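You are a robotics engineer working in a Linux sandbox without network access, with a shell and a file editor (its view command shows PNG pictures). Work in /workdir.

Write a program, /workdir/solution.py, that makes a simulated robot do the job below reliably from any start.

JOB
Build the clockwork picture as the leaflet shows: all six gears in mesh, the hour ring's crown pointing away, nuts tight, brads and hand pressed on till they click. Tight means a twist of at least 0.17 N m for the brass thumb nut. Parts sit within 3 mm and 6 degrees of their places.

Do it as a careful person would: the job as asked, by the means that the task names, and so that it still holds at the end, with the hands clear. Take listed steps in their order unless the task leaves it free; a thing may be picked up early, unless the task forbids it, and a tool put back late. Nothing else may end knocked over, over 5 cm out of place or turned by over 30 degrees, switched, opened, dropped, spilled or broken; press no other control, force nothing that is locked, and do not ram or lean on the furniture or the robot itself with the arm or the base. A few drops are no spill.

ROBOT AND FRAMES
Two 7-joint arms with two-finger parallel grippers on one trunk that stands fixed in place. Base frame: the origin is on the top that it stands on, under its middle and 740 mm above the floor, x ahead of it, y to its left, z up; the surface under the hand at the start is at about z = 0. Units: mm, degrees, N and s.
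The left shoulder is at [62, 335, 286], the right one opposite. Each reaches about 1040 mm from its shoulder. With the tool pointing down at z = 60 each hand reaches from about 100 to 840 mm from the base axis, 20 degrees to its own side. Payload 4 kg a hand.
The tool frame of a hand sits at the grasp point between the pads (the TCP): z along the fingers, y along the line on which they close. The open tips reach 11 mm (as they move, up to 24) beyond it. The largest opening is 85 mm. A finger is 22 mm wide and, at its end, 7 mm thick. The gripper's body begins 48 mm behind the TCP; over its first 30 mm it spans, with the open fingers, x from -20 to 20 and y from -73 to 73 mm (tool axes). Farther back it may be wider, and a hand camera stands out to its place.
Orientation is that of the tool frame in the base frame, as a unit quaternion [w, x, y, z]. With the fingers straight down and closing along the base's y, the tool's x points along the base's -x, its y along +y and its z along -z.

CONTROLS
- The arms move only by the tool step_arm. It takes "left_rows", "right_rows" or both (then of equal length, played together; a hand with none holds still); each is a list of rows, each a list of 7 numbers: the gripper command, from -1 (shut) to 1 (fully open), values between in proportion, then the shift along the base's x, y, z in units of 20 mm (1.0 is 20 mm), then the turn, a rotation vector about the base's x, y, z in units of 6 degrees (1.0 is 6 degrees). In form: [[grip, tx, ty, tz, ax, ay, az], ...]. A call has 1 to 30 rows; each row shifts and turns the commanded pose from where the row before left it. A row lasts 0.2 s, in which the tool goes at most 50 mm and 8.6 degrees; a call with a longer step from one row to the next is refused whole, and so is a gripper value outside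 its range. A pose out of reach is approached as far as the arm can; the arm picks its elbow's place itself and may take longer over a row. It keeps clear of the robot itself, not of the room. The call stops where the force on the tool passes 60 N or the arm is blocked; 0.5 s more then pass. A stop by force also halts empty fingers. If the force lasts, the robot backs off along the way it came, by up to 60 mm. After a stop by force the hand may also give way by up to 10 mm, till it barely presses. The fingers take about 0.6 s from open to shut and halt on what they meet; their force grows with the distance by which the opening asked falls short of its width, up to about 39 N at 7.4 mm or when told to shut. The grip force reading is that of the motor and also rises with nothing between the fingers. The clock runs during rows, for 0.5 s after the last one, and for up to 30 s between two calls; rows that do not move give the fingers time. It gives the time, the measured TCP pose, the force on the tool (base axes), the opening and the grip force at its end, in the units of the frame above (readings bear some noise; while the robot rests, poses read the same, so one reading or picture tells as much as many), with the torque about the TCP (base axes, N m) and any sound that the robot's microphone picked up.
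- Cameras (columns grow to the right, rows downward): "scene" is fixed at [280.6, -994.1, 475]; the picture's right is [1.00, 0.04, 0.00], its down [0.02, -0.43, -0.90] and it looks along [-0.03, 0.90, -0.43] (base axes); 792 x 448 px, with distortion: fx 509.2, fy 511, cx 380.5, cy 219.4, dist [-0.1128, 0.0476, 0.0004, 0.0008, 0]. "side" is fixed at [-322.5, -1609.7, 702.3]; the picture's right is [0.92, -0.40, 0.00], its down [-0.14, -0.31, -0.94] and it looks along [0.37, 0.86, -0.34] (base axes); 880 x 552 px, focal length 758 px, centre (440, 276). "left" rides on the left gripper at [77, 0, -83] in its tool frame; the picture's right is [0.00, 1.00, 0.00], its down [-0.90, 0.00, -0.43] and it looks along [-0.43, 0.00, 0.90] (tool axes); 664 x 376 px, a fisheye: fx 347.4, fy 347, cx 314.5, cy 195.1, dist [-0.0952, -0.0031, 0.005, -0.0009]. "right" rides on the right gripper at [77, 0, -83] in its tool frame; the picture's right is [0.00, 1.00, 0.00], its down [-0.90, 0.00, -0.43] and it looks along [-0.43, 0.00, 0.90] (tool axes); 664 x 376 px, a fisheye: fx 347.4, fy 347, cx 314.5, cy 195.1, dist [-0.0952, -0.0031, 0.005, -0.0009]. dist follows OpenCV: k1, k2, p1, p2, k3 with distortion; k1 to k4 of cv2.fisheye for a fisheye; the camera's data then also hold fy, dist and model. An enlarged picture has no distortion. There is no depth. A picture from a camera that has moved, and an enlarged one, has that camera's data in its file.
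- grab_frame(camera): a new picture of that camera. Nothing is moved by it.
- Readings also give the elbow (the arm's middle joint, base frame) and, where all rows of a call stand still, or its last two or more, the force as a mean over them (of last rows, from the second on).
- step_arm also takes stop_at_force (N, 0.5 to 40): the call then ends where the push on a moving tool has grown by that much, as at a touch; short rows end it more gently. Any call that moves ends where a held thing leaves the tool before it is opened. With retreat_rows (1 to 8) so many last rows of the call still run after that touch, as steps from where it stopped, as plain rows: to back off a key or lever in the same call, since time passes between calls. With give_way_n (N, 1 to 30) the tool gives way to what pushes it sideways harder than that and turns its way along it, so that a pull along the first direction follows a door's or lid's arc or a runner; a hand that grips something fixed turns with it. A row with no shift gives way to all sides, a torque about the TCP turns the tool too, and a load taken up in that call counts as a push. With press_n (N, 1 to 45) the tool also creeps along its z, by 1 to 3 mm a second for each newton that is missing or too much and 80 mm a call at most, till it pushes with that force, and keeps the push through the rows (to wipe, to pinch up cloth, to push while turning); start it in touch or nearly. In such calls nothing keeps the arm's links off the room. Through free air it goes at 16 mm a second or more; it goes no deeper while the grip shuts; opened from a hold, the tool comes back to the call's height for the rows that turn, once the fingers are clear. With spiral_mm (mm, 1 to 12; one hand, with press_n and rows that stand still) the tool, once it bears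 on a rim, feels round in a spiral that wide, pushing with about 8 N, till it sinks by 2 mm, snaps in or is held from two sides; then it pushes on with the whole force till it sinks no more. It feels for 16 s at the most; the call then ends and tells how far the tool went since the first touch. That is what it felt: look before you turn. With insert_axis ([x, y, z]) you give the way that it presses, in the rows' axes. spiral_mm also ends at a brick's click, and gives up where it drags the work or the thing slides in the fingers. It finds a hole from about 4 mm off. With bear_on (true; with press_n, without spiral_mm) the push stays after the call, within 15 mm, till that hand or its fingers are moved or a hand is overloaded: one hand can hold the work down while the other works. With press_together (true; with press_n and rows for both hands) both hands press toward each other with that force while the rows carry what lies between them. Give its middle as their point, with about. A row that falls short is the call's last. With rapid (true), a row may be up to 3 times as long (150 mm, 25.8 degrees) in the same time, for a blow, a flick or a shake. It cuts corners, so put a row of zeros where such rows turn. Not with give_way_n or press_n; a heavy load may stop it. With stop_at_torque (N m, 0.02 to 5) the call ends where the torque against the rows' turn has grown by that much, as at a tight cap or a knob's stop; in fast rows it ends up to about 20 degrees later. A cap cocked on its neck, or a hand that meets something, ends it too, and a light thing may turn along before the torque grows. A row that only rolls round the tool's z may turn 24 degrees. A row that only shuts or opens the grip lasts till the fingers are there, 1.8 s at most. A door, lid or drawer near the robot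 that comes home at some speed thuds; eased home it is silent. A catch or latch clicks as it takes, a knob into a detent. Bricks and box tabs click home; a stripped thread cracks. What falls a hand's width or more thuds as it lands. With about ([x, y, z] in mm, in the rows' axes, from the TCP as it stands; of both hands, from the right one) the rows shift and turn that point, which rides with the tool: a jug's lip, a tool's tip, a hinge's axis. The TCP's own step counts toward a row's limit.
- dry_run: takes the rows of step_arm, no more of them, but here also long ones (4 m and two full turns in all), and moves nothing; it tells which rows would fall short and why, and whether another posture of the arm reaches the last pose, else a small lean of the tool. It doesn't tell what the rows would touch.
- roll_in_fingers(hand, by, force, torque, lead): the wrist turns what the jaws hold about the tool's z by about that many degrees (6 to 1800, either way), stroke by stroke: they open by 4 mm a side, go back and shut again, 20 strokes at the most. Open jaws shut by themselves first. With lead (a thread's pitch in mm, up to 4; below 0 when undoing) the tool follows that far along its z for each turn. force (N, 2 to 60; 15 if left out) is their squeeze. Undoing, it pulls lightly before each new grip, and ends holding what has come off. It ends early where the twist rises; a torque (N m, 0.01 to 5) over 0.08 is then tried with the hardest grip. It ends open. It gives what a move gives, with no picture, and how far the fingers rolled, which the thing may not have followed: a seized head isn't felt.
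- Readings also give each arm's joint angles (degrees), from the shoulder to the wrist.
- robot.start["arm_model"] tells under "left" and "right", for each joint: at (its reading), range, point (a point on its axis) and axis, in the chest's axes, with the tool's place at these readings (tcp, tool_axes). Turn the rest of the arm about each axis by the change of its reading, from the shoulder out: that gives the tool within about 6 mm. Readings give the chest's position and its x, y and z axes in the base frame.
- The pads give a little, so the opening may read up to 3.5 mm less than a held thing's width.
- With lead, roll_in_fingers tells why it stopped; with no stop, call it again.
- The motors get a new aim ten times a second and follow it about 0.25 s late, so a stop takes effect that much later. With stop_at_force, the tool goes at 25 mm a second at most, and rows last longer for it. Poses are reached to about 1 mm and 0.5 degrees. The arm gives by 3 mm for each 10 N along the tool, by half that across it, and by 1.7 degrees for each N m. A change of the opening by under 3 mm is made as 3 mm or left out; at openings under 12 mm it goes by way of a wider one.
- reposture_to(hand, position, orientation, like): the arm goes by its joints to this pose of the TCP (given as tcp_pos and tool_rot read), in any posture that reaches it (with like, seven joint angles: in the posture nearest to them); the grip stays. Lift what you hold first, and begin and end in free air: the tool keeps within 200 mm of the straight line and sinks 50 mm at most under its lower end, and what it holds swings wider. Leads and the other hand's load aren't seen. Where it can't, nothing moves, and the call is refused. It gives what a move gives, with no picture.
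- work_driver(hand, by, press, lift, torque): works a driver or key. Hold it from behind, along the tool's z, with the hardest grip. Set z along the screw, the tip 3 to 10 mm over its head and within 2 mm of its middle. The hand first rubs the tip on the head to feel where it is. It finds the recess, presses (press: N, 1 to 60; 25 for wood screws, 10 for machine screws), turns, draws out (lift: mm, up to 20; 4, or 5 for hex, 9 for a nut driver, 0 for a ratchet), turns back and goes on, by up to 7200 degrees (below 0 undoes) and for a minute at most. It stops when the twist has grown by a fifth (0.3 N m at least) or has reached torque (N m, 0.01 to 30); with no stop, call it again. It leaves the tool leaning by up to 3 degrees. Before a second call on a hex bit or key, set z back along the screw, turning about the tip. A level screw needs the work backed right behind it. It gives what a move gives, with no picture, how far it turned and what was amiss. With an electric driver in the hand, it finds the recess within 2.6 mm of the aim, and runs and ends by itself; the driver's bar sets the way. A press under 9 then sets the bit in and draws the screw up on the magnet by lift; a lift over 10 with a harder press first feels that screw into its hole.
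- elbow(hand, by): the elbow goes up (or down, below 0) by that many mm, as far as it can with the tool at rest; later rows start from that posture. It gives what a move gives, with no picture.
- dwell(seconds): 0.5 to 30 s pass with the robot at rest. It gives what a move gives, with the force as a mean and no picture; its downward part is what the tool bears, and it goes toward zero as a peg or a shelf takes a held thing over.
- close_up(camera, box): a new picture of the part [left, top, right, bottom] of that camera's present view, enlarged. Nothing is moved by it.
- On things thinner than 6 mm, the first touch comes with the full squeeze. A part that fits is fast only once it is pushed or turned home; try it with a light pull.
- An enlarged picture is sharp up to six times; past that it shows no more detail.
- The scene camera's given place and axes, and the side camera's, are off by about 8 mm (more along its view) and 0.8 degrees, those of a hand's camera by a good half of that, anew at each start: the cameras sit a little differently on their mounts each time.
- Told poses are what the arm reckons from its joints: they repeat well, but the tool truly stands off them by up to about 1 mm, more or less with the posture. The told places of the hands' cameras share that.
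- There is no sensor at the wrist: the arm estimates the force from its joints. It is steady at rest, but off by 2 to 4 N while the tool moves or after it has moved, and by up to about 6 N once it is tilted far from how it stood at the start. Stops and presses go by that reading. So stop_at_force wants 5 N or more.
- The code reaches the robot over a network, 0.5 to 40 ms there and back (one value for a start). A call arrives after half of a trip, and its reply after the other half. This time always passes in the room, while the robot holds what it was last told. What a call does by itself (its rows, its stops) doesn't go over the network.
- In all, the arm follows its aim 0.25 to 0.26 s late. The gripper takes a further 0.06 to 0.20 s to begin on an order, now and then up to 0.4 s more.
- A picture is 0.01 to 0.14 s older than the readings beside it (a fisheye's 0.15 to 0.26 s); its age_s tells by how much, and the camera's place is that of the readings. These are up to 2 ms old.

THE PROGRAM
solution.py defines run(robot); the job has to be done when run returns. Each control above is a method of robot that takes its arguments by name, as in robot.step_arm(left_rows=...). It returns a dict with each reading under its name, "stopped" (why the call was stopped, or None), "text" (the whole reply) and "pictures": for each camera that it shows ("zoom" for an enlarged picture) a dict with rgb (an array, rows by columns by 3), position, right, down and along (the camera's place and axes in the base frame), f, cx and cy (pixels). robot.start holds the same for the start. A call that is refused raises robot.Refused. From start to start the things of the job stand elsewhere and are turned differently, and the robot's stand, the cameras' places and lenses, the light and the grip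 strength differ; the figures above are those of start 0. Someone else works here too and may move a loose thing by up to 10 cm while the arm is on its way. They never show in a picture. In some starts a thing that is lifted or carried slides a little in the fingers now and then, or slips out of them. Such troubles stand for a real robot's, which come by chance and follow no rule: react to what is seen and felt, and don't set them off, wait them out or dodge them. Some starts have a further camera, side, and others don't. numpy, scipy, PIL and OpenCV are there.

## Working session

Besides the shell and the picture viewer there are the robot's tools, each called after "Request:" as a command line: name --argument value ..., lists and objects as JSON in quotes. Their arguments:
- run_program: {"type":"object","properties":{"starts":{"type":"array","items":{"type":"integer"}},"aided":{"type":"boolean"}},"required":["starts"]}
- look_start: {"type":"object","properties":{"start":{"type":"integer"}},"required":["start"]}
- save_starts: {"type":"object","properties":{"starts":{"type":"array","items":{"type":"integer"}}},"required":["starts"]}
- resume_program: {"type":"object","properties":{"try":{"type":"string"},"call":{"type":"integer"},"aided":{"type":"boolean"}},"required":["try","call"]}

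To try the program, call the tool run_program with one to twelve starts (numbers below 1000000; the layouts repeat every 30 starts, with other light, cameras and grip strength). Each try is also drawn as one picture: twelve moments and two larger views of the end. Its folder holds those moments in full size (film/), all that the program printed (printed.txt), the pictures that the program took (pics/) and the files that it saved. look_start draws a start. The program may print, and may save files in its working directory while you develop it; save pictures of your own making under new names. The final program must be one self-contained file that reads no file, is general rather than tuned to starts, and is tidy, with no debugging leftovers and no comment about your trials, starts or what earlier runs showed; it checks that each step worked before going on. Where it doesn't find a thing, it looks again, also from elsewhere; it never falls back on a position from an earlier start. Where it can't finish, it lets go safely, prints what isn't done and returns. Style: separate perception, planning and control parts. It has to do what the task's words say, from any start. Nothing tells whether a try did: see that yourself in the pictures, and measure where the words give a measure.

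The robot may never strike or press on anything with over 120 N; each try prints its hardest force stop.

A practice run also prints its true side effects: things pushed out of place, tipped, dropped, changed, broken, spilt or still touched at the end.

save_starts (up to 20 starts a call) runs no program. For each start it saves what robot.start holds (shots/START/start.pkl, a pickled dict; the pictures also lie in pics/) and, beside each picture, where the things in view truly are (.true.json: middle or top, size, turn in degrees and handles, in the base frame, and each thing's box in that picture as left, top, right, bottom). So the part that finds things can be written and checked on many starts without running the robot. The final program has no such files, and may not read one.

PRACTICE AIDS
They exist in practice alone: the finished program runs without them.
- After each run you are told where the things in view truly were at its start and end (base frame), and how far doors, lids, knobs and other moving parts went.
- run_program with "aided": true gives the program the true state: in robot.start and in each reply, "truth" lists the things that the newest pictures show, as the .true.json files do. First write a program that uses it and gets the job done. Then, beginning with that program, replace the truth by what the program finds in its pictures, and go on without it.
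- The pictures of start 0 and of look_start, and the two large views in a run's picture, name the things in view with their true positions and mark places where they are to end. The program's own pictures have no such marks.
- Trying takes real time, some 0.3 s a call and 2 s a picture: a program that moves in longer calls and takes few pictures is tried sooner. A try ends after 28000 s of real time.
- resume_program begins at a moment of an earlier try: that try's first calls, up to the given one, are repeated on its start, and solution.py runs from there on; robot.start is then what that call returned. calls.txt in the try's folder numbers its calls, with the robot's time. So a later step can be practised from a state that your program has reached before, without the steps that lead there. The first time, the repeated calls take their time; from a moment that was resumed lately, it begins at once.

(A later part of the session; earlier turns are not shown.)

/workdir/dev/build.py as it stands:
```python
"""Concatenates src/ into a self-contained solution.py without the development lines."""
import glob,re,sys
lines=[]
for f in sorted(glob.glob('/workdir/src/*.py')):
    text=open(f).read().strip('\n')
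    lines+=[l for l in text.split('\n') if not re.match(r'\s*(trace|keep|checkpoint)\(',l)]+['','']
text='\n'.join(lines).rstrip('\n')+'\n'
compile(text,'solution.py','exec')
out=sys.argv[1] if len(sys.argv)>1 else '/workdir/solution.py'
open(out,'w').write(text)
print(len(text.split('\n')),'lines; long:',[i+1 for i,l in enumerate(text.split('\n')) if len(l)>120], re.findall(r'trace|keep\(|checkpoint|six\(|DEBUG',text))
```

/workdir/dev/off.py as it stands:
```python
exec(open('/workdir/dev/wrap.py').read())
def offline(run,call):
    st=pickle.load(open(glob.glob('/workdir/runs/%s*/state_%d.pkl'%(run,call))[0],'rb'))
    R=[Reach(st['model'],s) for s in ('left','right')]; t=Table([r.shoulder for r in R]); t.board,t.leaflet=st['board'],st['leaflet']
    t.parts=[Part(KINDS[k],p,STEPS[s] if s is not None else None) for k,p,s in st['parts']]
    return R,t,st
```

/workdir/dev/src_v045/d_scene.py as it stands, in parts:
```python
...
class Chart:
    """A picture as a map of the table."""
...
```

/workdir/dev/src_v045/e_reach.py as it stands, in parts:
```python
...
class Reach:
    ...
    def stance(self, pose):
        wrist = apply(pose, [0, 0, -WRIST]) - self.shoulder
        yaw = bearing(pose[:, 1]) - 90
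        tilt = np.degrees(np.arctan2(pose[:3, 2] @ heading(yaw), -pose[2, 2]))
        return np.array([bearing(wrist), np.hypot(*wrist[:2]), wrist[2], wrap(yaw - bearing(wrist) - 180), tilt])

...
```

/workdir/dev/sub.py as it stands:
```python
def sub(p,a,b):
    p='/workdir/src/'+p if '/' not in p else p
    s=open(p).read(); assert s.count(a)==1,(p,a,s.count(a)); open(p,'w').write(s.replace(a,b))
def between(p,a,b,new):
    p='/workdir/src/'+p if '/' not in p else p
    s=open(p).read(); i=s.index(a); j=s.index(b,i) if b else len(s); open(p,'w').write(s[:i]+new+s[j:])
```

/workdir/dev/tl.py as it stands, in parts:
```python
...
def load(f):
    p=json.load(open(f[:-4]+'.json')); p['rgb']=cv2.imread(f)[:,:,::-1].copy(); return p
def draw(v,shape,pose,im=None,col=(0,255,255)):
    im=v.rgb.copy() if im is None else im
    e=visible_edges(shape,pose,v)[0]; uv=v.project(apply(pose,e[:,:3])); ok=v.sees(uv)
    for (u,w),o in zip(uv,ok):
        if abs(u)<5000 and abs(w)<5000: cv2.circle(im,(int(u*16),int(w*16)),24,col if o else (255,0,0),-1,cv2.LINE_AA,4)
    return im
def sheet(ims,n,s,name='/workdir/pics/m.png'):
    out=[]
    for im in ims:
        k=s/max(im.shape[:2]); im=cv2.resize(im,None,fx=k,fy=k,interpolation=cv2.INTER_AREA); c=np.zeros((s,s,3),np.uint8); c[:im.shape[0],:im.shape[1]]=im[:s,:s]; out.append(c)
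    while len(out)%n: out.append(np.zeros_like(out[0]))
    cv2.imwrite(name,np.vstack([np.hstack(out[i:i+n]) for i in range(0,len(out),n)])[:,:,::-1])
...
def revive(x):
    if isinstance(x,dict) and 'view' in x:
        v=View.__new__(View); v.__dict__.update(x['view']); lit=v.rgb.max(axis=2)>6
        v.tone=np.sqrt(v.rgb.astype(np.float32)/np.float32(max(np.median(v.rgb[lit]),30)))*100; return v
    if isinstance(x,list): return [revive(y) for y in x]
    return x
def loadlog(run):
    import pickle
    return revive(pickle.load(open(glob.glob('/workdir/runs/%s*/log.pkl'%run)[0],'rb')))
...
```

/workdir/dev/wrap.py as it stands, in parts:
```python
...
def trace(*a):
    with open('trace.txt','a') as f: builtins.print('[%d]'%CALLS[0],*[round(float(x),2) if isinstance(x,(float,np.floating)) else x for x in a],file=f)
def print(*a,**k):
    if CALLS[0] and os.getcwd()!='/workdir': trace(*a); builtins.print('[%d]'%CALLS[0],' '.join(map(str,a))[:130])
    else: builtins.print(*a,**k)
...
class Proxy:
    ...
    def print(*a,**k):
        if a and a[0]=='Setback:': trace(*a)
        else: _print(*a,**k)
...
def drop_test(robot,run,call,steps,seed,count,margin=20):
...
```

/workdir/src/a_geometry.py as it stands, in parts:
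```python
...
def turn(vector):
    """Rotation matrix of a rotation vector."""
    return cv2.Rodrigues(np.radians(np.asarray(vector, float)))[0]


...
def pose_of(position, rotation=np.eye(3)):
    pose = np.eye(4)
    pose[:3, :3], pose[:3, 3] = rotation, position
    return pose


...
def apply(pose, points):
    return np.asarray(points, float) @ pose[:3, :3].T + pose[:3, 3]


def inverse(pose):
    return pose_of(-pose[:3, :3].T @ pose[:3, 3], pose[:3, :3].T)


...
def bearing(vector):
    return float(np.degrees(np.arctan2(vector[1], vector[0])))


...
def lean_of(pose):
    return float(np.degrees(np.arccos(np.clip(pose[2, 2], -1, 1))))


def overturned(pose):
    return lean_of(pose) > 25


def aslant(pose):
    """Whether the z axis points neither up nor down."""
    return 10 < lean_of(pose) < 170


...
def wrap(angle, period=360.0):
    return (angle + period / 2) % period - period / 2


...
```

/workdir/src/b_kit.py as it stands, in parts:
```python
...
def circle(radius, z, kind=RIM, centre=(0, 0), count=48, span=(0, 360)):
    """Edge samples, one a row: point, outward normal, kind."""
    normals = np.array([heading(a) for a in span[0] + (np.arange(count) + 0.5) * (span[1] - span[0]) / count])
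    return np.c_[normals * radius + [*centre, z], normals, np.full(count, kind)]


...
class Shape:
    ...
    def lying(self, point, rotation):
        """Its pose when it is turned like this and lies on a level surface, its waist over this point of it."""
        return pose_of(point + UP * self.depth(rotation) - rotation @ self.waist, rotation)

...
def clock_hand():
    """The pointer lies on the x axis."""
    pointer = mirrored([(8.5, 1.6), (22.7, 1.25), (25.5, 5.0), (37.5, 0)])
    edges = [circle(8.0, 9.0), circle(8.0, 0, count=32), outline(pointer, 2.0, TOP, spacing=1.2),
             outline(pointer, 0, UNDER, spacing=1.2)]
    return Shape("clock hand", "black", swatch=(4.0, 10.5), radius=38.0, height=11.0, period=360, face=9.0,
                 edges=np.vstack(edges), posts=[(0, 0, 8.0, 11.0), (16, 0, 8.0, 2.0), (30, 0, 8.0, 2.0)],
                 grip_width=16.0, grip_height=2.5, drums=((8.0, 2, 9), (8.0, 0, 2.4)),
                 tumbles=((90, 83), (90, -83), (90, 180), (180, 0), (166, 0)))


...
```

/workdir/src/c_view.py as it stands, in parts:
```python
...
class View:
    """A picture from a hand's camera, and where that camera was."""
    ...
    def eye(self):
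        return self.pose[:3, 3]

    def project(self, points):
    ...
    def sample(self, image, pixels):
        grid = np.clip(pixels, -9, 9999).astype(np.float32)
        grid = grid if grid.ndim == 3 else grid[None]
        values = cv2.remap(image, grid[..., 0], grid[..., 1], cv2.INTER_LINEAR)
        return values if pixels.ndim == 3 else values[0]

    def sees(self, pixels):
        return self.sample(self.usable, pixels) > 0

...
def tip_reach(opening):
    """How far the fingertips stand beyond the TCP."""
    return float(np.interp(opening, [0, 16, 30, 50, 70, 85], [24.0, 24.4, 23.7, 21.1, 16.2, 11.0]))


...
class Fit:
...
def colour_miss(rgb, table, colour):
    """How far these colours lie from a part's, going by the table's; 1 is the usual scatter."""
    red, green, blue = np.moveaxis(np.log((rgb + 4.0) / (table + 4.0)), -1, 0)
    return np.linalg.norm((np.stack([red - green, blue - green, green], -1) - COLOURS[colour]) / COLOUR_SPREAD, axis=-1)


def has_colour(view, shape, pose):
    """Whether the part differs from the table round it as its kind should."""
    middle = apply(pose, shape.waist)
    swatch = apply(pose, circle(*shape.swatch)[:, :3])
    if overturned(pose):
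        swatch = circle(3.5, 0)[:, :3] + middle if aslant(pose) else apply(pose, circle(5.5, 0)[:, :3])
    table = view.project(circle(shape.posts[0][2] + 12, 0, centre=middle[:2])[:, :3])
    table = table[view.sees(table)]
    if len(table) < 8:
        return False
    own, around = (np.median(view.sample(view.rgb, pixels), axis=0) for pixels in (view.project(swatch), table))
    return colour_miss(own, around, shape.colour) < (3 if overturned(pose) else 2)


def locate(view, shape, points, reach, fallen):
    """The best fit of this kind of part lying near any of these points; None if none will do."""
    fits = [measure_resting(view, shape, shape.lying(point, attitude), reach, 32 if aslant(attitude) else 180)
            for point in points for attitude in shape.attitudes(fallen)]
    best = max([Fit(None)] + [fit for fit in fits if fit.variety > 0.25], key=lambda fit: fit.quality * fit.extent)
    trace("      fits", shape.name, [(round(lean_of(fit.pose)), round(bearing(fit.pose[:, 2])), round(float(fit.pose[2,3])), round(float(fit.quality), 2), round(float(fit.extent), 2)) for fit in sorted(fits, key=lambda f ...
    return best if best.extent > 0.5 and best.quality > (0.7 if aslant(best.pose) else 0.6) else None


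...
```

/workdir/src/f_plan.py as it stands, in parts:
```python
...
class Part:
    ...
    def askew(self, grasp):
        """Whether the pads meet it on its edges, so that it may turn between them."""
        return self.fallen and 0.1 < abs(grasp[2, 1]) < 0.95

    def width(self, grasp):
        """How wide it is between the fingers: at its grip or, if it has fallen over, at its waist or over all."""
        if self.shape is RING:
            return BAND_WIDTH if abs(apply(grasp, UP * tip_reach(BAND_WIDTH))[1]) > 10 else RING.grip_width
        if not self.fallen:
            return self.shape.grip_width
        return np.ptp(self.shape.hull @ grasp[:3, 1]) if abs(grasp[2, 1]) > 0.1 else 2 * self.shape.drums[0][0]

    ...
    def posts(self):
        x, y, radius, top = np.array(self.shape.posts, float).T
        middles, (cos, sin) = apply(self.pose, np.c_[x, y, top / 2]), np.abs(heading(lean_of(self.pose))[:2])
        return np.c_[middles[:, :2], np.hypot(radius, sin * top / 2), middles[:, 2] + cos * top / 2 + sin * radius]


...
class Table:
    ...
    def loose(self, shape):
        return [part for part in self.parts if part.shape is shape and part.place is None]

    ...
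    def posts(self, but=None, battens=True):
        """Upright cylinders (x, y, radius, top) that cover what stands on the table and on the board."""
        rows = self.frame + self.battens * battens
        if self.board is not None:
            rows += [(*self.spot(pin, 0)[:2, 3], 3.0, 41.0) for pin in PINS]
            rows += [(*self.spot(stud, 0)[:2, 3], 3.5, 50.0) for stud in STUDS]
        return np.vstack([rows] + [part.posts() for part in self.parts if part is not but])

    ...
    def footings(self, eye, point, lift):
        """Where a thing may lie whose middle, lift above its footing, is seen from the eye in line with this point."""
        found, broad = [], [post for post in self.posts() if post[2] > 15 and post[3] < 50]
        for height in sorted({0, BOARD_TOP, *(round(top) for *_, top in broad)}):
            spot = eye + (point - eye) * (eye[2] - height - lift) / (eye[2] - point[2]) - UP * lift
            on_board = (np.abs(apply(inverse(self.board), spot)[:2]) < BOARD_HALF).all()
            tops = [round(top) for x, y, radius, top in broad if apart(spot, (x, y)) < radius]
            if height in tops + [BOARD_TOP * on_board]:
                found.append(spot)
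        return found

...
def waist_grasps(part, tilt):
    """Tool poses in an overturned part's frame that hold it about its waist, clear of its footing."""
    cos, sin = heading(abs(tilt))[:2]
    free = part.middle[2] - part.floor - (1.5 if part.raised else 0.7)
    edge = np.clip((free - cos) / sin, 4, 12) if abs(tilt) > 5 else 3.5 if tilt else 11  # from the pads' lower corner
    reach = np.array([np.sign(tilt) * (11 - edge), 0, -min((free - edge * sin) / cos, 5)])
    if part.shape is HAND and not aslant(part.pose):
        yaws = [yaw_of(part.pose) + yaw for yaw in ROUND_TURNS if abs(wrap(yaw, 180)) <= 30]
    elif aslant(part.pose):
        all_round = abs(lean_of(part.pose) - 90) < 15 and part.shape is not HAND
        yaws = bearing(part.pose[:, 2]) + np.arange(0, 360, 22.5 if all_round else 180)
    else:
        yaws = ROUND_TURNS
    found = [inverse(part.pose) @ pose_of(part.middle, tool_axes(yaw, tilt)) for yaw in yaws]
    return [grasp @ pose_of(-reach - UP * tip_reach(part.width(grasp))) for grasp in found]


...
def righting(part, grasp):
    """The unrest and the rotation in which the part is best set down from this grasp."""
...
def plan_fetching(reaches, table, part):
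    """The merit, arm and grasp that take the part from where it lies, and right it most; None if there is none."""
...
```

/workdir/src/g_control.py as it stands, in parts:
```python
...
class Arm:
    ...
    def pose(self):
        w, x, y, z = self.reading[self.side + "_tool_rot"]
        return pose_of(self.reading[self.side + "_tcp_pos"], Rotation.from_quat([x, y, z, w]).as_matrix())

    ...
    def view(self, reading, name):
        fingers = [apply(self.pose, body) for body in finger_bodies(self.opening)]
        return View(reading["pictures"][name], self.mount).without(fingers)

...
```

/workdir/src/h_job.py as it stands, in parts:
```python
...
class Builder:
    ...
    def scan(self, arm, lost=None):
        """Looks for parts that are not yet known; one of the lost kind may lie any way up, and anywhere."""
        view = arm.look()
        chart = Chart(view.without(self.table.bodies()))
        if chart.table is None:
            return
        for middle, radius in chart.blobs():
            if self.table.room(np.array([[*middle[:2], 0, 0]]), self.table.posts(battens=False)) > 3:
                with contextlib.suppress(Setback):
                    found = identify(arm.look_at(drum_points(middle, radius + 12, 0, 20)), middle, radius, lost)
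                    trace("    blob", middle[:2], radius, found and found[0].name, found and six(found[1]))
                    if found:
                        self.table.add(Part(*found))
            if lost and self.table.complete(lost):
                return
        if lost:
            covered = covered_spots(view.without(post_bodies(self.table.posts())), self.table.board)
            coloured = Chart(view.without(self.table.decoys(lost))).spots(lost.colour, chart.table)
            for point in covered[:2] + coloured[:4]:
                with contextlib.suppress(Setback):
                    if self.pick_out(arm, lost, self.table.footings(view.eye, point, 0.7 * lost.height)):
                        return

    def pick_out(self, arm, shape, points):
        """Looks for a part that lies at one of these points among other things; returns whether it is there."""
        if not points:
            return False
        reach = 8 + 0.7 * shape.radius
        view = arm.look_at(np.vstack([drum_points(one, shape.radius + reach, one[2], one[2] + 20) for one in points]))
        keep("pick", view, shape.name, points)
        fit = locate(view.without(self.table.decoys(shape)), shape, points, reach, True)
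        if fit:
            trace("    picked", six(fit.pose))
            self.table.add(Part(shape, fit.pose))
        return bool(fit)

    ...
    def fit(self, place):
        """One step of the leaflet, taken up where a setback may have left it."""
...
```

Request:
resume_program --try "045_start130" --call 439 --aided true

```text
start 130: the program ran to its end; ended at 3067 s after 590 calls; force stops 0; side effects: none; picture: runs/050_start130/film.png
truly, at the start (base frame, mm): largest brass gear middle [541.0, 382.0, 14.0], turned 171.0 degrees; large pewter gear middle [157.0, -350.0, 7.0], turned 171.0 degrees; smallest copper gear middle [448.0, 456.0, 7.0], turned -172.0 degrees; medium brass gear middle [108.0, -64.0, 7.0], turned -47.0 degrees; small pewter gear middle [280.0, -299.0, 7.0], turned -40.0 degrees; broad copper gear middle [342.0, -208.0, 7.0], turned 90.0 degrees; copper spacer middle [378.0, 252.0, 7.0], turned 111.0 degrees; copper spacer middle [129.0, 174.0, 7.0], turned -58.0 degrees; hour ring middle [263.0, 304.0, 12.0], turned 1.0 degrees; enamel brad middle [399.0, -403.0, 6.0], turned -37.0 degrees; enamel brad middle [453.0, -344.0, 6.0], turned 173.0 degrees; enamel brad middle [428.0, -229.0, 6.0], turned 152.0 degrees; enamel brad middle [161.0, -269.0, 6.0], turned 55.0 degrees; enamel brad middle [150.0, 111.0, 6.0], turned -79.0 degrees; brass thumb nut middle [182.0, 24.0, 7.0], turned 67.0 degrees; brass thumb nut middle [122.0, 227.0, 7.0], turned 123.0 degrees
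truly, at the end (base frame, mm): largest brass gear middle [315.0, 72.0, 34.0], turned 90.0 degrees; large pewter gear middle [327.0, 15.0, 27.0], turned 85.0 degrees; smallest copper gear middle [292.0, -10.0, 27.0], turned 141.0 degrees; medium brass gear middle [282.0, -45.0, 27.0], turned -88.0 degrees; small pewter gear middle [320.0, -58.0, 27.0], turned 83.0 degrees; broad copper gear middle [347.0, -91.0, 27.0], turned 109.0 degrees; copper spacer middle [368.0, 72.0, 25.0], turned 25.0 degrees; copper spacer middle [262.0, 72.0, 25.0], turned -100.0 degrees; hour ring middle [321.0, 72.0, 34.0], turned -90.0 degrees; enamel brad middle [327.0, 15.0, 40.0], turned -74.0 degrees; enamel brad middle [282.0, -45.0, 40.0], turned -30.0 degrees; enamel brad middle [292.0, -10.0, 40.0], turned -75.0 degrees; enamel brad middle [347.0, -91.0, 40.0], turned 15.0 degrees; enamel brad middle [320.0, -58.0, 40.0], turned -45.0 degrees; brass thumb nut middle [367.0, 72.0, 44.0], turned 1.0 degrees; brass thumb nut middle [261.0, 72.0, 44.0], turned -163.0 degrees
ECT clock hand -41.0 -54.0 0
[462] Setback: injected
[480] Setback: the fingers met something on their way down to the clock hand
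[486] Setback: the fingers met something on their way down to the clock hand
[500] Setback: the clock hand is out of reach
[504] Setback: the fingers met something on their way down to the clock hand
[510] Setback: the fingers met something on their way down to the clock hand
[525] Setback: the clock hand is out of reach
[529] Setback: the fingers met something on their way down to the clock hand
[535] Setback: the fingers met something on their way down to the clock hand
[552] Setback: the clock hand is out of reach
[556] Setback: the fingers met something on their way down to the clock hand
[562] Setback: the fingers met something on their way down to the clock hand
[578] Setback: the clock hand is out of reach
[582] Setback: the fingers met something on their way down to the clock hand
[588] Setback: the fingers met something on their way down to the clock hand
[606] Setback: the clock hand is out of reach
[610] Setback: the fingers met something on their way down to the clock hand
[616] Setback: the fingers met something on their way down to the clock hand
[634] Setback: the clock hand is out of reach
[638] Setback: the fingers met something on their way down to the clock hand
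[644] Setback: the fingers met something on their way down to the clock hand
[663] Setback: the clock hand is out of reach
[667] Setback: the fingers met something on their way down to the clock hand
[673] Setback: the fingers met something on their way down to the clock hand
[699] Setback: the clock hand is out of reach
[704] Setback: the fingers met something on their way down to the clock hand
[766] Setback: the clock hand was not where it had been
[777] INJECT clock hand 53.0 -110.0 0
[777] Setback: injected
[793] INJECT clock hand 17.0 62.0 0
[793] Setback: injected
[840] Setback: the clock hand was not where it had been
[882] Setback: the clock hand is out of reach
[896] Setback: the clock hand is out of reach
[935] Setback: the clock hand was not where it had been
[937] Setback: the clock hand has moved
[952] Setback: the clock hand was not where it had been
[967] Setback: the clock hand is out of reach
[1002] Setback: the clock hand was not where it had been
[1018] Setback: the clock hand is out of reach
[1027] Setback: the clock hand was not where it had been
[1029] Setback: the clock hand has moved
[1029] GAVE UP could not fit the clock hand
```

```bash
cd /workdir && grep "INJECT\|blob.*hand\|picked\|lies\|feel" runs/050_start130/trace.txt | awk -F'[][]' '$2<512 || ($2>790 && $2<940)' | cut -c1-150; cat > dev/t25.py <<'E'
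exec(open('/workdir/dev/off.py').read())
import re
run=sys.argv[1]; want=[int(a) for a in sys.argv[2:]]
T={int(c):np.array(s.split(),float) for c,s in re.findall(r'\[(\d+)\]\s+(?:picked|lies \D+?) \[(.*?)\]',open('/workdir/runs/%s/trace.txt'%run).read())}
ims=[]
for l in loadlog(run):
    if l[0] in('pick','lies') and l[-1] in want:
        s=T[l[-1]]; shape=[k for k in KIT if k.name==l[2]][0]; ims.append(draw(l[1],shape,pose_of(s[:3],turn(s[3:]))))
sheet(ims,min(4,len(ims)),370)
E
```

```text
[443]   lies clock hand right [ 233.18 -514.75    0.05    0.01    0.02  -98.35] 0.65 0.65 [-58.13 289.11  45.34 -49.7   12.02]
[445]     feel [-0.59  0.31  0.22] [1.1, -1.9, -1.7] None
[450]     feel [0.47 0.23 2.05] [1.1, -1.1, 1.8] None
[454]   lies clock hand right [ 345.43 -330.83    0.04    0.     -0.     15.89] 0.8 0.8 [ -0.16 284.7   51.    15.16   0.  ]
[456]     feel [0.17 0.03 0.46] [0.7, -0.9, -0.6] None
[462] INJECT clock hand -41.0 -54.0 0
[476]     picked [285.05 -97.35  23.96 -86.02 -35.34  44.67]
[478]   lies clock hand right [285.26 -97.45  23.91 -86.12 -34.66  44.87] 0.82 0.82 [ 47.61 322.99  67.54  93.36   2.  ]
[480]     feel [0.22 0.19 7.51] [0.3, -2.4, 0.4] stopped in row 10 (right hand): the force on the tool changed by as mu
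[484]   lies clock hand right [284.1  -96.28  24.03 -86.71 -35.34  44.46] 0.74 0.74 [ 47.57 323.11  67.5  -86.92  -2.  ]
[486]     feel [0.68 0.81 7.67] [0.3, -0.5, 1.3] stopped in row 12 (right hand): the force on the tool changed by as mu
[500]     picked [284.89 -96.92  23.89 -86.23 -35.19  44.62]
[502]   lies clock hand right [285.14 -97.19  23.86 -86.41 -34.06  44.53] 0.85 0.85 [ 47.68 323.22  67.45  93.15   2.  ]
[504]     feel [ 0.55 -0.27  7.47] [1.2, -4.3, 1.8] stopped in row 10 (right hand): the force on the tool changed by as mu
[508]   lies clock hand right [284.23 -95.93  23.98 -86.57 -35.45  44.26] 0.73 0.73 [ 47.61 323.33  67.44 -87.58  -2.  ]
[510]     feel [-0.26  1.07  7.61] [0.3, -1.3, 2.1] stopped in row 10 (right hand): the force on the tool changed by as mu
[793] INJECT clock hand 17.0 62.0 0
[803]     picked [316.65  72.92  35.93   2.46  -7.35  31.43]
[806]   lies clock hand left [311.87  67.85  37.04  10.03  14.8  154.54] 0.49 0.49 [-52.76 359.45  85.   -65.97   8.83]
[840]     picked [316.05  73.08  19.35   3.68  12.84 151.11]
[882]     picked [315.14 -72.53  18.39  -1.72   4.46 107.33]
[896]     picked [ 659.89 -483.72   11.73 -127.83  110.94   30.85]
[899]   lies clock hand right [ 660.3  -478.39   11.7   -99.55  132.02   28.26] 0.37 0.37 [  4.97 497.77 -29.33 112.89  42.  ]
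[935]     picked [326.28  14.54  47.73 -40.26 173.25   2.35]
[937]   lies clock hand left [ 327.11   15.36   44.14  129.16 -123.42   -2.68] 0.62 0.61 [-34.26 586.31   8.21  30.41  42.  ]
[939]   lies clock hand left [326.21  13.86  41.79 175.76  28.32  -0.12] 0.58 0.58 [-17.88 329.86   4.62  95.48  42.  ]
```

```bash
cd /workdir && python dev/t25.py 050_start130 476 478 803 806 840 882 896 935
```

```text
(no output)
```

View /workdir/pics/m.png

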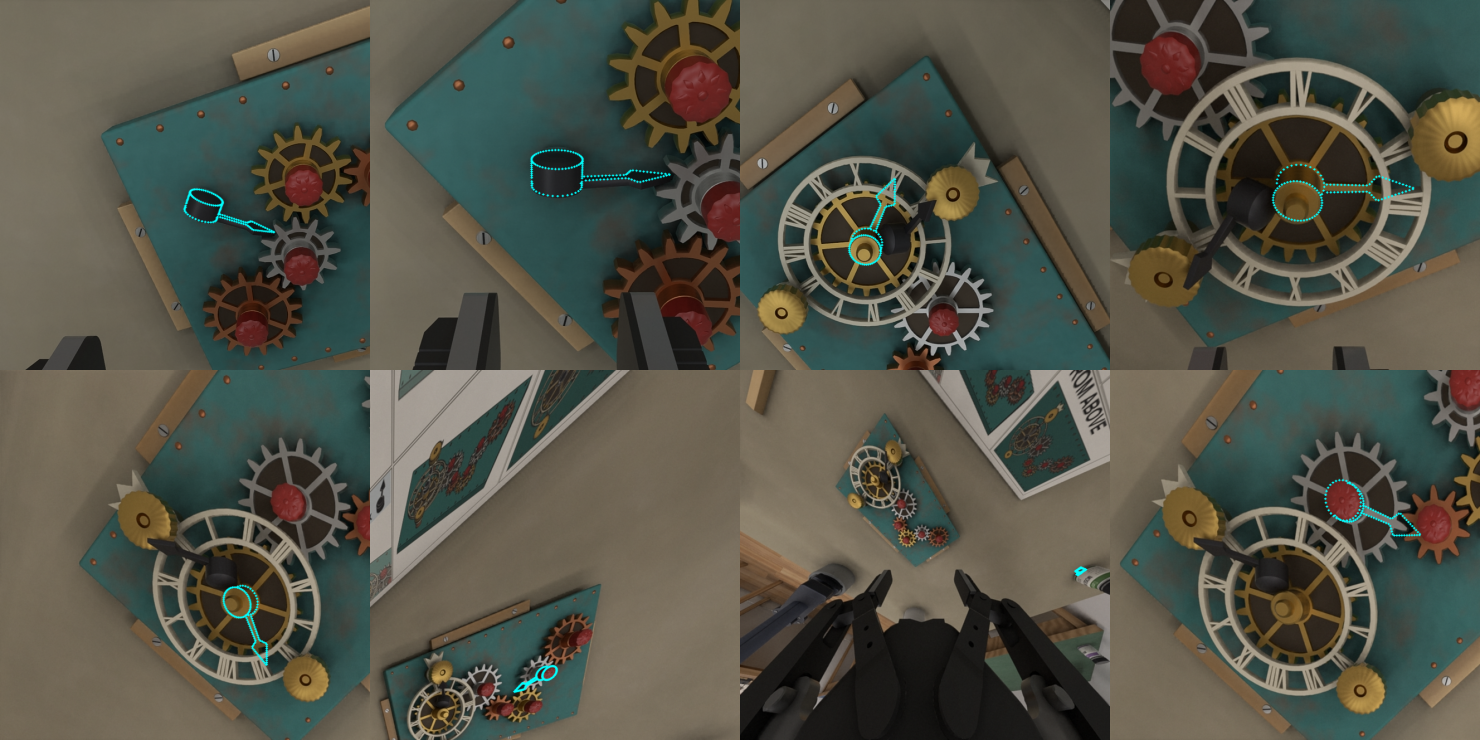

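```bash
cd /workdir && python - <<'E'
exec(open('dev/sub.py').read())
sub('f_plan.py','''        all_round = abs(lean_of(part.pose) - 90) < 15 and part.shape is not HAND
        yaws = bearing(part.pose[:, 2]) + np.arange(0, 360, 22.5 if all_round else 180)
''','''        yaws = bearing(part.pose[:, 2]) + np.arange(0, 360, 22.5 if abs(lean_of(part.pose) - 90) < 15 else 180)
''')
sub('f_plan.py','''    return [grasp @ pose_of(-reach - UP * tip_reach(part.width(grasp))) for grasp in found]
''','''    found = [grasp @ pose_of(-reach - UP * tip_reach(part.width(grasp))) for grasp in found]
    return [grasp for grasp in found if part.shape is not HAND or not (part.askew(grasp) or on_pointer(grasp))]


def on_pointer(grasp):
    """Whether a finger would come down on the clock hand's pointer."""
    x, y, z = apply(inverse(grasp), HAND.hull).T
    return ((np.abs(x) < 11.5) & (np.abs(np.abs(y) - 17) < 6) & (z < tip_reach(HAND.grip_width) - 1)).any()
''')
between('c_view.py','def has_colour(','def locate(','''def colour_of(view, shape, pose):
    """The colour that shows where a part in this pose would show its own."""
    swatch = apply(pose, circle(5.5, 0)[:, :3] if overturned(pose) else circle(*shape.swatch)[:, :3])
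    if overturned(pose) and aslant(pose):
        swatch = circle(3.5, 0)[:, :3] + apply(pose, shape.waist)
    return np.median(view.sample(view.rgb, view.project(swatch)), axis=0)


def has_colour(view, shape, pose):
    """Whether the part differs from the table round it as its kind should."""
    table = view.project(circle(shape.posts[0][2] + 12, 0, centre=apply(pose, shape.waist)[:2])[:, :3])
    table = table[view.sees(table)]
    if len(table) < 8:
        return False
    around = np.median(view.sample(view.rgb, table), axis=0)
    return colour_miss(colour_of(view, shape, pose), around, shape.colour) < (3 if overturned(pose) else 2)


''')
E
cat > dev/t26.py <<'E'
exec(open('/workdir/dev/off.py').read())
import re
out={}
for d in sorted(glob.glob('/workdir/runs/0[345]*')):
    if not os.path.exists(d+'/trace.txt') or not os.path.exists(d+'/log.pkl'): continue
    T={int(c):np.array(s.split(),float) for c,s in re.findall(r'\[(\d+)\]\s+picked \[(.*?)\]',open(d+'/trace.txt').read())}
    if not T: continue
    num=lambda f:int(f.split('/')[-1].split('_')[0])
    fs=sorted(glob.glob(d+'/pics/*.png'),key=num)
    for l in pickle.load(open(d+'/log.pkl','rb')):
        if l[0]=='pick' and l[-1] in T:
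            v=revive(l[1]); s=T[l[-1]]; shape=[k for k in KIT if k.name==l[2]][0]
            w=[f for f in fs if 'zoom' not in f and np.allclose(json.load(open(f[:-4]+'.json'))['position'],v.told[:3,3],atol=1)]
            if not w: continue
            tab=Chart(View(load(w[0]),np.eye(4))).table
            out.setdefault(shape.name,[]).append('%s:%d=%.1f'%(d[14:17],l[-1],colour_miss(colour_of(v,shape,pose_of(s[:3],turn(s[3:]))),tab,shape.colour)))
for k,v in out.items(): print(k,len(v),' '.join(sorted(v,key=lambda s:-float(s.split('=')[1]))[:12]))
R,t,st=offline('050_start130',480)
p=t.loose(HAND)[0]; f=plan_fetching(R,t,p); print(f and (f[0],f[2][2,1],f[1].stance(p.pose@f[2])))
for roll in (83,-83,180):
    p=Part(HAND,HAND.lying(np.array([300,-300,0.]),turn([0,90,0])@turn(UP*roll)))
    print(roll,[(tilt,[int(righting(p,g)[0]) for g in waist_grasps(p,tilt)]) for tilt in (0,2,12,20,28,35,42)])
E
python dev/t26.py
```

```text
smallest copper gear 1 042:196=0.6
enamel brad 1 045:380=0.8
clock hand 21 050:803=7.8 050:1002=7.5 050:840=7.3 050:952=5.8 050:935=5.4 050:1027=5.4 050:730=5.2 050:967=5.2 050:1018=5.0 050:882=4.6 050:896=1.4 050:500=0.9
brass thumb nut 25 047:662=2.8 047:706=1.7 047:676=1.6 047:690=1.5 047:746=1.5 047:720=1.4 047:800=1.4 047:733=1.3 047:758=1.3 047:785=1.3 047:740=1.2 047:766=1.2
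copper spacer 17 048:500=1.0 048:376=0.8 048:412=0.8 048:420=0.8 048:476=0.8 048:507=0.8 048:384=0.7 048:455=0.7 048:404=0.6 048:484=0.6 048:492=0.6 048:428=0.5
(np.float64(-51.58834002441738), np.float64(-0.9999845784496273), array([ 46.9 , 327.34,  67.38,   3.74,   2.  ]))
83 [(0, [75, 75]), (2, [75, 75]), (12, [75, 75]), (20, [75, 75]), (28, [75, 14, 75]), (35, [76, 9, 75]), (42, [76, 5, 75])]
-83 [(0, [75, 75]), (2, [75, 75]), (12, [75, 75]), (20, [75, 75]), (28, [75, 14, 75]), (35, [75, 9, 76]), (42, [75, 5, 76])]
180 [(0, [60, 75, 41, 75]), (2, [61, 75, 40, 75]), (12, [60, 75, 29, 75]), (20, [62, 75, 21, 75]), (28, [63, 75, 14, 75]), (35, [63, 75, 9, 75]), (42, [77, 75, 5, 75])]
```

```bash
cd /workdir && python - <<'E'
exec(open('dev/sub.py').read())
sub('c_view.py','''def locate(view, shape, points, reach, fallen):
    """The best fit of this kind of part lying near any of these points; None if none will do."""''','''def locate(view, shape, points, reach, fallen, table=None):
    """The best fit of this kind of part near any of these points, or None; given the table's colour, its own counts."""''')
sub('c_view.py','''    best = max([Fit(None)] + [fit for fit in fits if fit.variety > 0.25], key=lambda fit: fit.quality * fit.extent)
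''','''    fits = [fit for fit in fits if fit.variety > 0.25
            and (table is None or colour_miss(colour_of(view, shape, fit.pose), table, shape.colour) < 3.5)]
    best = max(fits, key=lambda fit: fit.quality * fit.extent, default=Fit(None))
''')
sub('h_job.py','''self.table.footings(view.eye, point, 0.7 * lost.height)):''','''self.table.footings(view.eye, point, 0.7 * lost.height), chart.table):''')
sub('h_job.py','''def pick_out(self, arm, shape, points):''','''def pick_out(self, arm, shape, points, table_colour):''')
sub('h_job.py','''shape, points, reach, True)''','''shape, points, reach, True, table_colour)''')
sub('b_kit.py',"(180, 0), (166, 0)))","(180, 0), (166, 0), (30, 180)))")
E
python dev/build.py dev/solution_v051.py
cat > solution.py <<'E'
exec(open('/workdir/dev/wrap.py').read())
def run(robot):
    drop_test(robot,'045_start130',439,17,5,9,5)
E
```

```text
1959 lines; long: [] []
```

Request:
resume_program --try "045_start130" --call 439 --aided true

```text
start 130: the program ran to its end; ended at 7042 s after 1573 calls; force stops 0; side effects: none; picture: runs/051_start130/film.png
truly, at the start (base frame, mm): largest brass gear middle [541.0, 382.0, 14.0], turned 171.0 degrees; large pewter gear middle [157.0, -350.0, 7.0], turned 171.0 degrees; smallest copper gear middle [448.0, 456.0, 7.0], turned -172.0 degrees; medium brass gear middle [108.0, -64.0, 7.0], turned -47.0 degrees; small pewter gear middle [280.0, -299.0, 7.0], turned -40.0 degrees; broad copper gear middle [342.0, -208.0, 7.0], turned 90.0 degrees; copper spacer middle [378.0, 252.0, 7.0], turned 111.0 degrees; copper spacer middle [129.0, 174.0, 7.0], turned -58.0 degrees; hour ring middle [263.0, 304.0, 12.0], turned 1.0 degrees; enamel brad middle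 [399.0, -403.0, 6.0], turned -37.0 degrees; enamel brad middle [453.0, -344.0, 6.0], turned 173.0 degrees; enamel brad middle [428.0, -229.0, 6.0], turned 152.0 degrees; enamel brad middle [161.0, -269.0, 6.0], turned 55.0 degrees; enamel brad middle [150.0, 111.0, 6.0], turned -79.0 degrees; brass thumb nut middle [182.0, 24.0, 7.0], turned 67.0 degrees; brass thumb nut middle [122.0, 227.0, 7.0], turned 123.0 degrees
truly, at the end (base frame, mm): largest brass gear middle [315.0, 72.0, 34.0], turned 90.0 degrees; large pewter gear middle [327.0, 15.0, 27.0], turned 85.0 degrees; smallest copper gear middle [292.0, -10.0, 27.0], turned 141.0 degrees; medium brass gear middle [282.0, -45.0, 27.0], turned -88.0 degrees; small pewter gear middle [320.0, -58.0, 27.0], turned 79.0 degrees; broad copper gear middle [347.0, -91.0, 27.0], turned 108.0 degrees; copper spacer middle [368.0, 72.0, 25.0], turned 25.0 degrees; copper spacer middle [262.0, 72.0, 25.0], turned -100.0 degrees; hour ring middle [321.0, 72.0, 34.0], turned -90.0 degrees; enamel brad middle [327.0, 15.0, 40.0], turned -74.0 degrees; enamel brad middle [282.0, -45.0, 40.0], turned -30.0 degrees; enamel brad middle [292.0, -10.0, 40.0], turned -75.0 degrees; enamel brad middle [347.0, -91.0, 40.0], turned 15.0 degrees; enamel brad middle [320.0, -58.0, 40.0], turned -45.0 degrees; brass thumb nut middle [367.0, 72.0, 44.0], turned 1.0 degrees; brass thumb nut middle [261.0, 72.0, 44.0], turned -163.0 degrees
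[462] INJECT clock hand 52.0 83.0 0
[462] Setback: injected
[498] Setback: the clock hand was not where it had been
[508] INJECT clock hand 3.0 -58.0 0
[508] Setback: injected
[538] Setback: the clock hand was not where it had been
[678] Setback: the clock hand is out of reach
[694] Setback: the clock hand was not where it had been
[720] Setback: the clock hand was not where it had been
[727] Setback: the clock hand was not where it had been
[734] Setback: the clock hand was not where it had been
[873] Setback: the clock hand was not where it had been
[889] Setback: the clock hand was not where it had been
[897] Setback: the clock hand was not where it had been
[1040] Setback: the clock hand was not where it had been
[1056] Setback: the clock hand was not where it had been
[1065] Setback: the clock hand was not where it had been
[1207] Setback: the clock hand was not where it had been
[1215] Setback: the clock hand was not where it had been
[1258] Setback: the clock hand was not where it had been
[1273] Setback: the clock hand is out of reach
[1419] Setback: the clock hand was not where it had been
[1435] Setback: the clock hand was not where it had been
[1463] Setback: the clock hand was not where it had been
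[1481] Setback: the clock hand was not where it had been
[1622] Setback: the clock hand was not where it had been
[1629] Setback: the clock hand was not where it had been
[1769] Setback: the clock hand was not where it had been
[1786] Setback: the clock hand was not where it had been
[1794] Setback: the clock hand was not where it had been
[1838] Setback: the clock hand was not where it had been
[1861] Setback: the clock hand is out of reach
[1886] Setback: the clock hand was not where it had been
[1912] Setback: the clock hand was not where it had been
[1937] Setback: the clock hand was not where it had been
[1962] Setback: the clock hand was not where it had been
[1987] Setback: the clock hand was not where it had been
[2012] Setback: the clock hand was not where it had been
[2012] GAVE UP could not fit the clock hand
```

```bash
cd /workdir && grep "INJECT\|blob.*hand\|picked\|lies\|feel" runs/051_start130/trace.txt | awk -F'[][]' '$2>460 && $2<740' | cut -c1-150; grep -B1 picked runs/051_start130/trace.txt | grep fits | head -9 | cut -c1-110
```

```text
[462] INJECT clock hand 52.0 83.0 0
[477]     blob [395.77 161.62] 23.33 clock hand [387.75 173.67   7.96  88.51 -24.2  -33.46]
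[480]   lies clock hand left [388.74 174.83   7.71  86.79 -22.44 -33.9 ] 0.75 0.63 [-51.17 368.07  15.22 104.49 -28.  ]
[482]     feel [ 0.1  -0.08  0.95] [-2.2, -4.7, 4.5] None
[487]     feel [0.43 0.48 3.07] [0.6, -1.8, 4.3] None
[492]     blob [ 319. -224.] 22.56 clock hand [ 317.31 -212.32    2.86   -4.     -1.01  -78.59]
[495]   lies clock hand right [ 315.89 -208.04    2.87   -4.65   -4.42  -79.43] 0.56 0.56 [ 27.31 300.4   53.12  74.01   3.06]
[498]     blob [ 319. -223.] 21.59 clock hand [ 316.22 -211.25    0.01    0.02   -0.01  -79.48]
[500]   lies clock hand right [ 316.52 -211.2     0.02    0.04    0.02  -79.4 ] 0.82 0.82 [ 24.84 282.35  51.01  75.68  -0.01]
[502]     feel [-0.12  0.71  0.88] [-0.3, -0.7, -0.3] None
[508] INJECT clock hand 3.0 -58.0 0
[513]     blob [ 683. -512.] 43.19 clock hand [ 679.   -543.62   10.94 -174.34   18.81   19.52]
[515]   lies clock hand right [ 665.02 -543.53    9.29 -166.16    7.47    6.19] 0.4 0.4 [-19.04 653.7   49.43  -2.82  -0.  ]
[538]     picked [ 341.5  -122.46   10.9  -168.31   47.13   23.2 ]
[678]     picked [317.08 -47.47  30.66   2.14  -8.46  -5.57]
[681]   lies clock hand right [319.11 -60.54  30.65   1.82  -7.94  -1.37] 0.47 0.47 [ 53.32 344.58  79.29  51.14   2.49]
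[694]     picked [319.91 -59.54  41.03 175.31   0.57  -5.12]
[699]   lies clock hand left [332.06 -49.75  41.02 173.42  -2.39  -7.64] 0.45 0.45 [-81.93 505.11   1.55 -67.84  42.  ]
[720]     picked [ 320.95  -57.4    41.07 -177.85   -0.72    4.2 ]
[722]   lies clock hand left [321.56 -56.91  41.09 166.78  62.8   -7.84] 0.45 0.45 [-83.57 448.56   1.56 -80.92  42.  ]
[727]     picked [316.72 -55.06  36.03 179.6    2.9   -3.97]
[730]   lies clock hand right [ 327.91  -62.54   36.03 -143.06  104.19    4.05] 0.41 0.41 [ 80.4  383.3   -3.49  71.44  42.  ]
[734]     blob [ 684.77 -513.  ] 44.16 clock hand [ 679.4  -543.63   10.91 -174.63   20.32   20.68]
[736]   lies clock hand right [ 668.55 -544.23   10.89 -175.08   10.77   22.77] 0.29 0.29 [-19.03 654.03  49.42  -0.16   0.  ]
[538]       fits clock hand [(164, 151, 11, 0.7, 0.7), (164, -43, 11, 0.68, 0.68), (167, -98, 11, 0.67, 0.67),
[678]       fits clock hand [(9, -169, 31, 0.67, 0.67), (8, -150, 23, 0.61, 0.61), (7, -138, 20, 0.59, 0.59), 
[694]       fits clock hand [(174, -126, 41, 0.64, 0.64), (179, -102, 36, 0.6, 0.6), (176, -2, 29, 0.58, 0.58)
[720]       fits clock hand [(177, 142, 41, 0.64, 0.64), (176, -68, 36, 0.62, 0.62), (174, -55, 33, 0.53, 0.53
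[727]       fits clock hand [(177, -172, 36, 0.61, 0.61), (166, -8, 29, 0.57, 0.57), (165, 143, 43, 0.56, 0.56
[873]       fits clock hand [(10, -167, 31, 0.71, 0.71), (177, 110, 29, 0.55, 0.55), (11, -159, 24, 0.54, 0.54
[889]       fits clock hand [(179, 37, 36, 0.67, 0.67), (175, -126, 40, 0.65, 0.65), (165, -105, 30, 0.58, 0.5
[1040]       fits clock hand [(10, -165, 31, 0.73, 0.73), (119, 94, 38, 0.64, 0.64), (7, -147, 26, 0.61, 0.61)
[1056]       fits clock hand [(175, -125, 40, 0.67, 0.67), (178, -132, 40, 0.63, 0.63), (167, -99, 29, 0.54, 0
```

```bash
cd /workdir && ls -la runs/051_start130/log.pkl | awk '{print $5}' && cat > dev/t27.py <<'E'
exec(open('/workdir/dev/off.py').read())
import re
run=sys.argv[1]; d='/workdir/runs/'+run; first=int(sys.argv[2]); want=[int(a) for a in sys.argv[3:]]
zc=[int(l.split()[0]) for l in open(d+'/calls.txt') if l.split() and l.split()[-1]=='close_up' and l.split()[0].isdigit()]
zf=sorted(glob.glob(d+'/pics/*_zoom.png'),key=lambda f:int(f.split('/')[-1].split('_')[0]))
zc=[c for c in zc if c>first] if len(zc)!=len(zf) else zc
print(len(zc),len(zf)); Z=dict(zip(zc,zf))
sheet([load(Z[c])['rgb'] for c in want],len(want),370)
E
python dev/t27.py 051_start130 439 678 681 694 722
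```

```text
1077945730
1091 1092
```

View /workdir/pics/m.png

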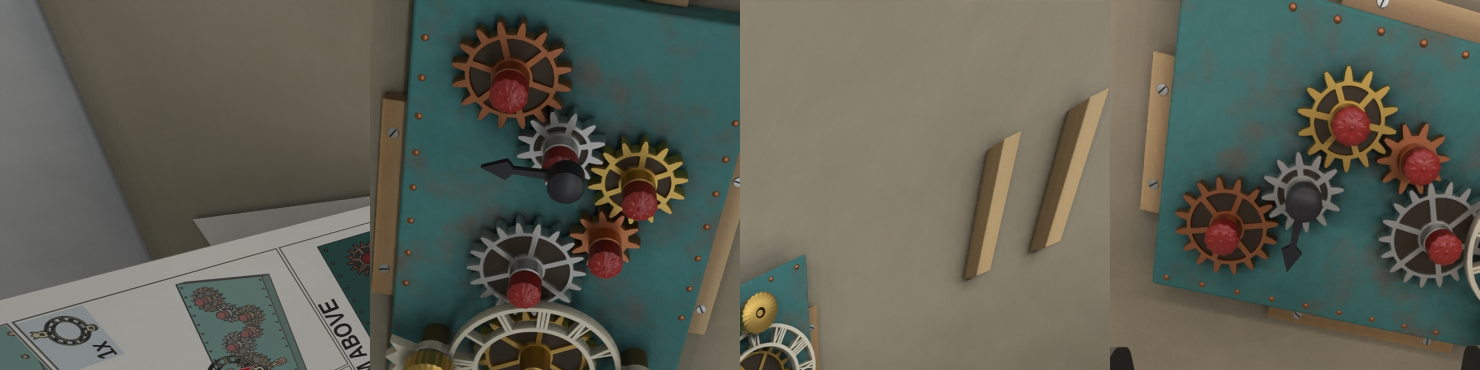

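```bash
cd /workdir && rm runs/051_start130/log.pkl && python - <<'E'
exec(open('dev/sub.py').read())
sub('f_plan.py',"if post[2] > 15 and post[3] < 50]","if post[2] > 8.1 and BOARD_TOP < post[3] < 55]")
sub('c_view.py',"(0.7 if aslant(best.pose) else 0.6)","(0.7 if overturned(best.pose) else 0.6)")
E
python dev/build.py && cp solution.py dev/solution_v052.py && cp -r src dev/src_v052 && python -c "
import runpy; m=runpy.run_path('solution.py'); print('ok')"; grep -n "trace\|keep(\|checkpoint\|open(\|pickle\|sys\.\|truth" solution.py
```

```text
1959 lines; long: [] []
ok
```

Request:
run_program --starts '[182,195]'

```text
start 182: the program ran to its end; ended at 1372 s after 537 calls; force stops 0; side effects: none; picture: runs/052_start182/film.png
truly, at the start (base frame, mm): largest brass gear middle [315.0, 161.0, 14.0], turned -93.0 degrees; large pewter gear middle [63.0, -510.0, 7.0], turned 103.0 degrees; smallest copper gear middle [491.0, 229.0, 7.0], turned 167.0 degrees; medium brass gear middle [125.0, -12.0, 7.0], turned -110.0 degrees; small pewter gear middle [302.0, -362.0, 7.0], turned -75.0 degrees; broad copper gear middle [393.0, -456.0, 7.0], turned 180.0 degrees; copper spacer middle [189.0, 74.0, 7.0], turned -156.0 degrees; copper spacer middle [73.0, 101.0, 7.0], turned -109.0 degrees; hour ring middle [215.0, 202.0, 12.0], turned 0.0 degrees; enamel brad middle [158.0, -133.0, 6.0], turned -118.0 degrees; enamel brad middle [201.0, -429.0, 6.0], turned 125.0 degrees; enamel brad middle [182.0, -270.0, 6.0], turned 54.0 degrees; enamel brad middle [224.0, -388.0, 6.0], turned 157.0 degrees; enamel brad middle [218.0, 323.0, 6.0], turned 105.0 degrees; brass thumb nut middle [305.0, 269.0, 7.0], turned 99.0 degrees; brass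 thumb nut middle [421.0, 300.0, 7.0], turned -98.0 degrees
truly, at the end (base frame, mm): largest brass gear middle [265.0, -27.0, 34.0], turned 135.0 degrees; large pewter gear middle [277.0, -84.0, 27.0], turned -145.0 degrees; smallest copper gear middle [242.0, -108.0, 27.0], turned -19.0 degrees; medium brass gear middle [232.0, -144.0, 27.0], turned -154.0 degrees; small pewter gear middle [270.0, -157.0, 27.0], turned -85.0 degrees; broad copper gear middle [296.0, -190.0, 27.0], turned -173.0 degrees; copper spacer middle [318.0, -27.0, 25.0], turned -112.0 degrees; copper spacer middle [212.0, -27.0, 25.0], turned -138.0 degrees; hour ring middle [272.0, -27.0, 34.0], turned -90.0 degrees; enamel brad middle [232.0, -144.0, 40.0], turned -16.0 degrees; enamel brad middle [296.0, -190.0, 40.0], turned -136.0 degrees; enamel brad middle [277.0, -84.0, 40.0], turned 89.0 degrees; enamel brad middle [270.0, -156.0, 40.0], turned -90.0 degrees; enamel brad middle [242.0, -108.0, 40.0], turned -165.0 degrees; brass thumb nut middle [212.0, -27.0, 44.0], turned -25.0 degrees; brass thumb nut middle [318.0, -27.0, 44.0], turned -44.0 degrees
Setback: the fingers missed the large pewter gear
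Setback: the large pewter gear was not where it had been
The clockwork picture is built.

start 195: the program ran to its end; ended at 1316 s after 491 calls; force stops 0; side effects: none; picture: runs/052_start195/film.png
truly, at the start (base frame, mm): largest brass gear middle [398.0, 212.0, 14.0], turned 107.0 degrees; large pewter gear middle [115.0, -465.0, 7.0], turned -59.0 degrees; smallest copper gear middle [502.0, 49.0, 7.0], turned 46.0 degrees; medium brass gear middle [251.0, -645.0, 7.0], turned -173.0 degrees; small pewter gear middle [532.0, -513.0, 7.0], turned 147.0 degrees; broad copper gear middle [378.0, -590.0, 7.0], turned 86.0 degrees; copper spacer middle [157.0, -149.0, 7.0], turned -89.0 degrees; copper spacer middle [146.0, -53.0, 7.0], turned 77.0 degrees; hour ring middle [265.0, 102.0, 12.0], turned 0.0 degrees; enamel brad middle [167.0, -592.0, 6.0], turned 137.0 degrees; enamel brad middle [312.0, -477.0, 6.0], turned 114.0 degrees; enamel brad middle [353.0, -522.0, 6.0], turned 159.0 degrees; enamel brad middle [188.0, -419.0, 6.0], turned -30.0 degrees; enamel brad middle [286.0, 225.0, 6.0], turned 157.0 degrees; brass thumb nut middle [208.0, -114.0, 7.0], turned -87.0 degrees; brass thumb nut middle [136.0, 146.0, 7.0], turned -97.0 degrees
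truly, at the end (base frame, mm): largest brass gear middle [314.0, -128.0, 34.0], turned -177.0 degrees; large pewter gear middle [327.0, -185.0, 27.0], turned 43.0 degrees; smallest copper gear middle [292.0, -210.0, 27.0], turned 75.0 degrees; medium brass gear middle [283.0, -245.0, 27.0], turned -41.0 degrees; small pewter gear middle [321.0, -257.0, 27.0], turned -156.0 degrees; broad copper gear middle [347.0, -291.0, 27.0], turned 172.0 degrees; copper spacer middle [261.0, -128.0, 25.0], turned 31.0 degrees; copper spacer middle [367.0, -128.0, 25.0], turned -134.0 degrees; hour ring middle [321.0, -128.0, 34.0], turned -90.0 degrees; enamel brad middle [327.0, -185.0, 40.0], turned 120.0 degrees; enamel brad middle [320.0, -258.0, 40.0], turned -31.0 degrees; brass thumb nut middle [262.0, -129.0, 44.0], turned -151.0 degrees; brass thumb nut middle [368.0, -128.0, 44.0], turned 89.0 degrees; clock hand middle [329.0, -128.0, 47.0], turned -90.0 degrees
The clockwork picture is built.
```

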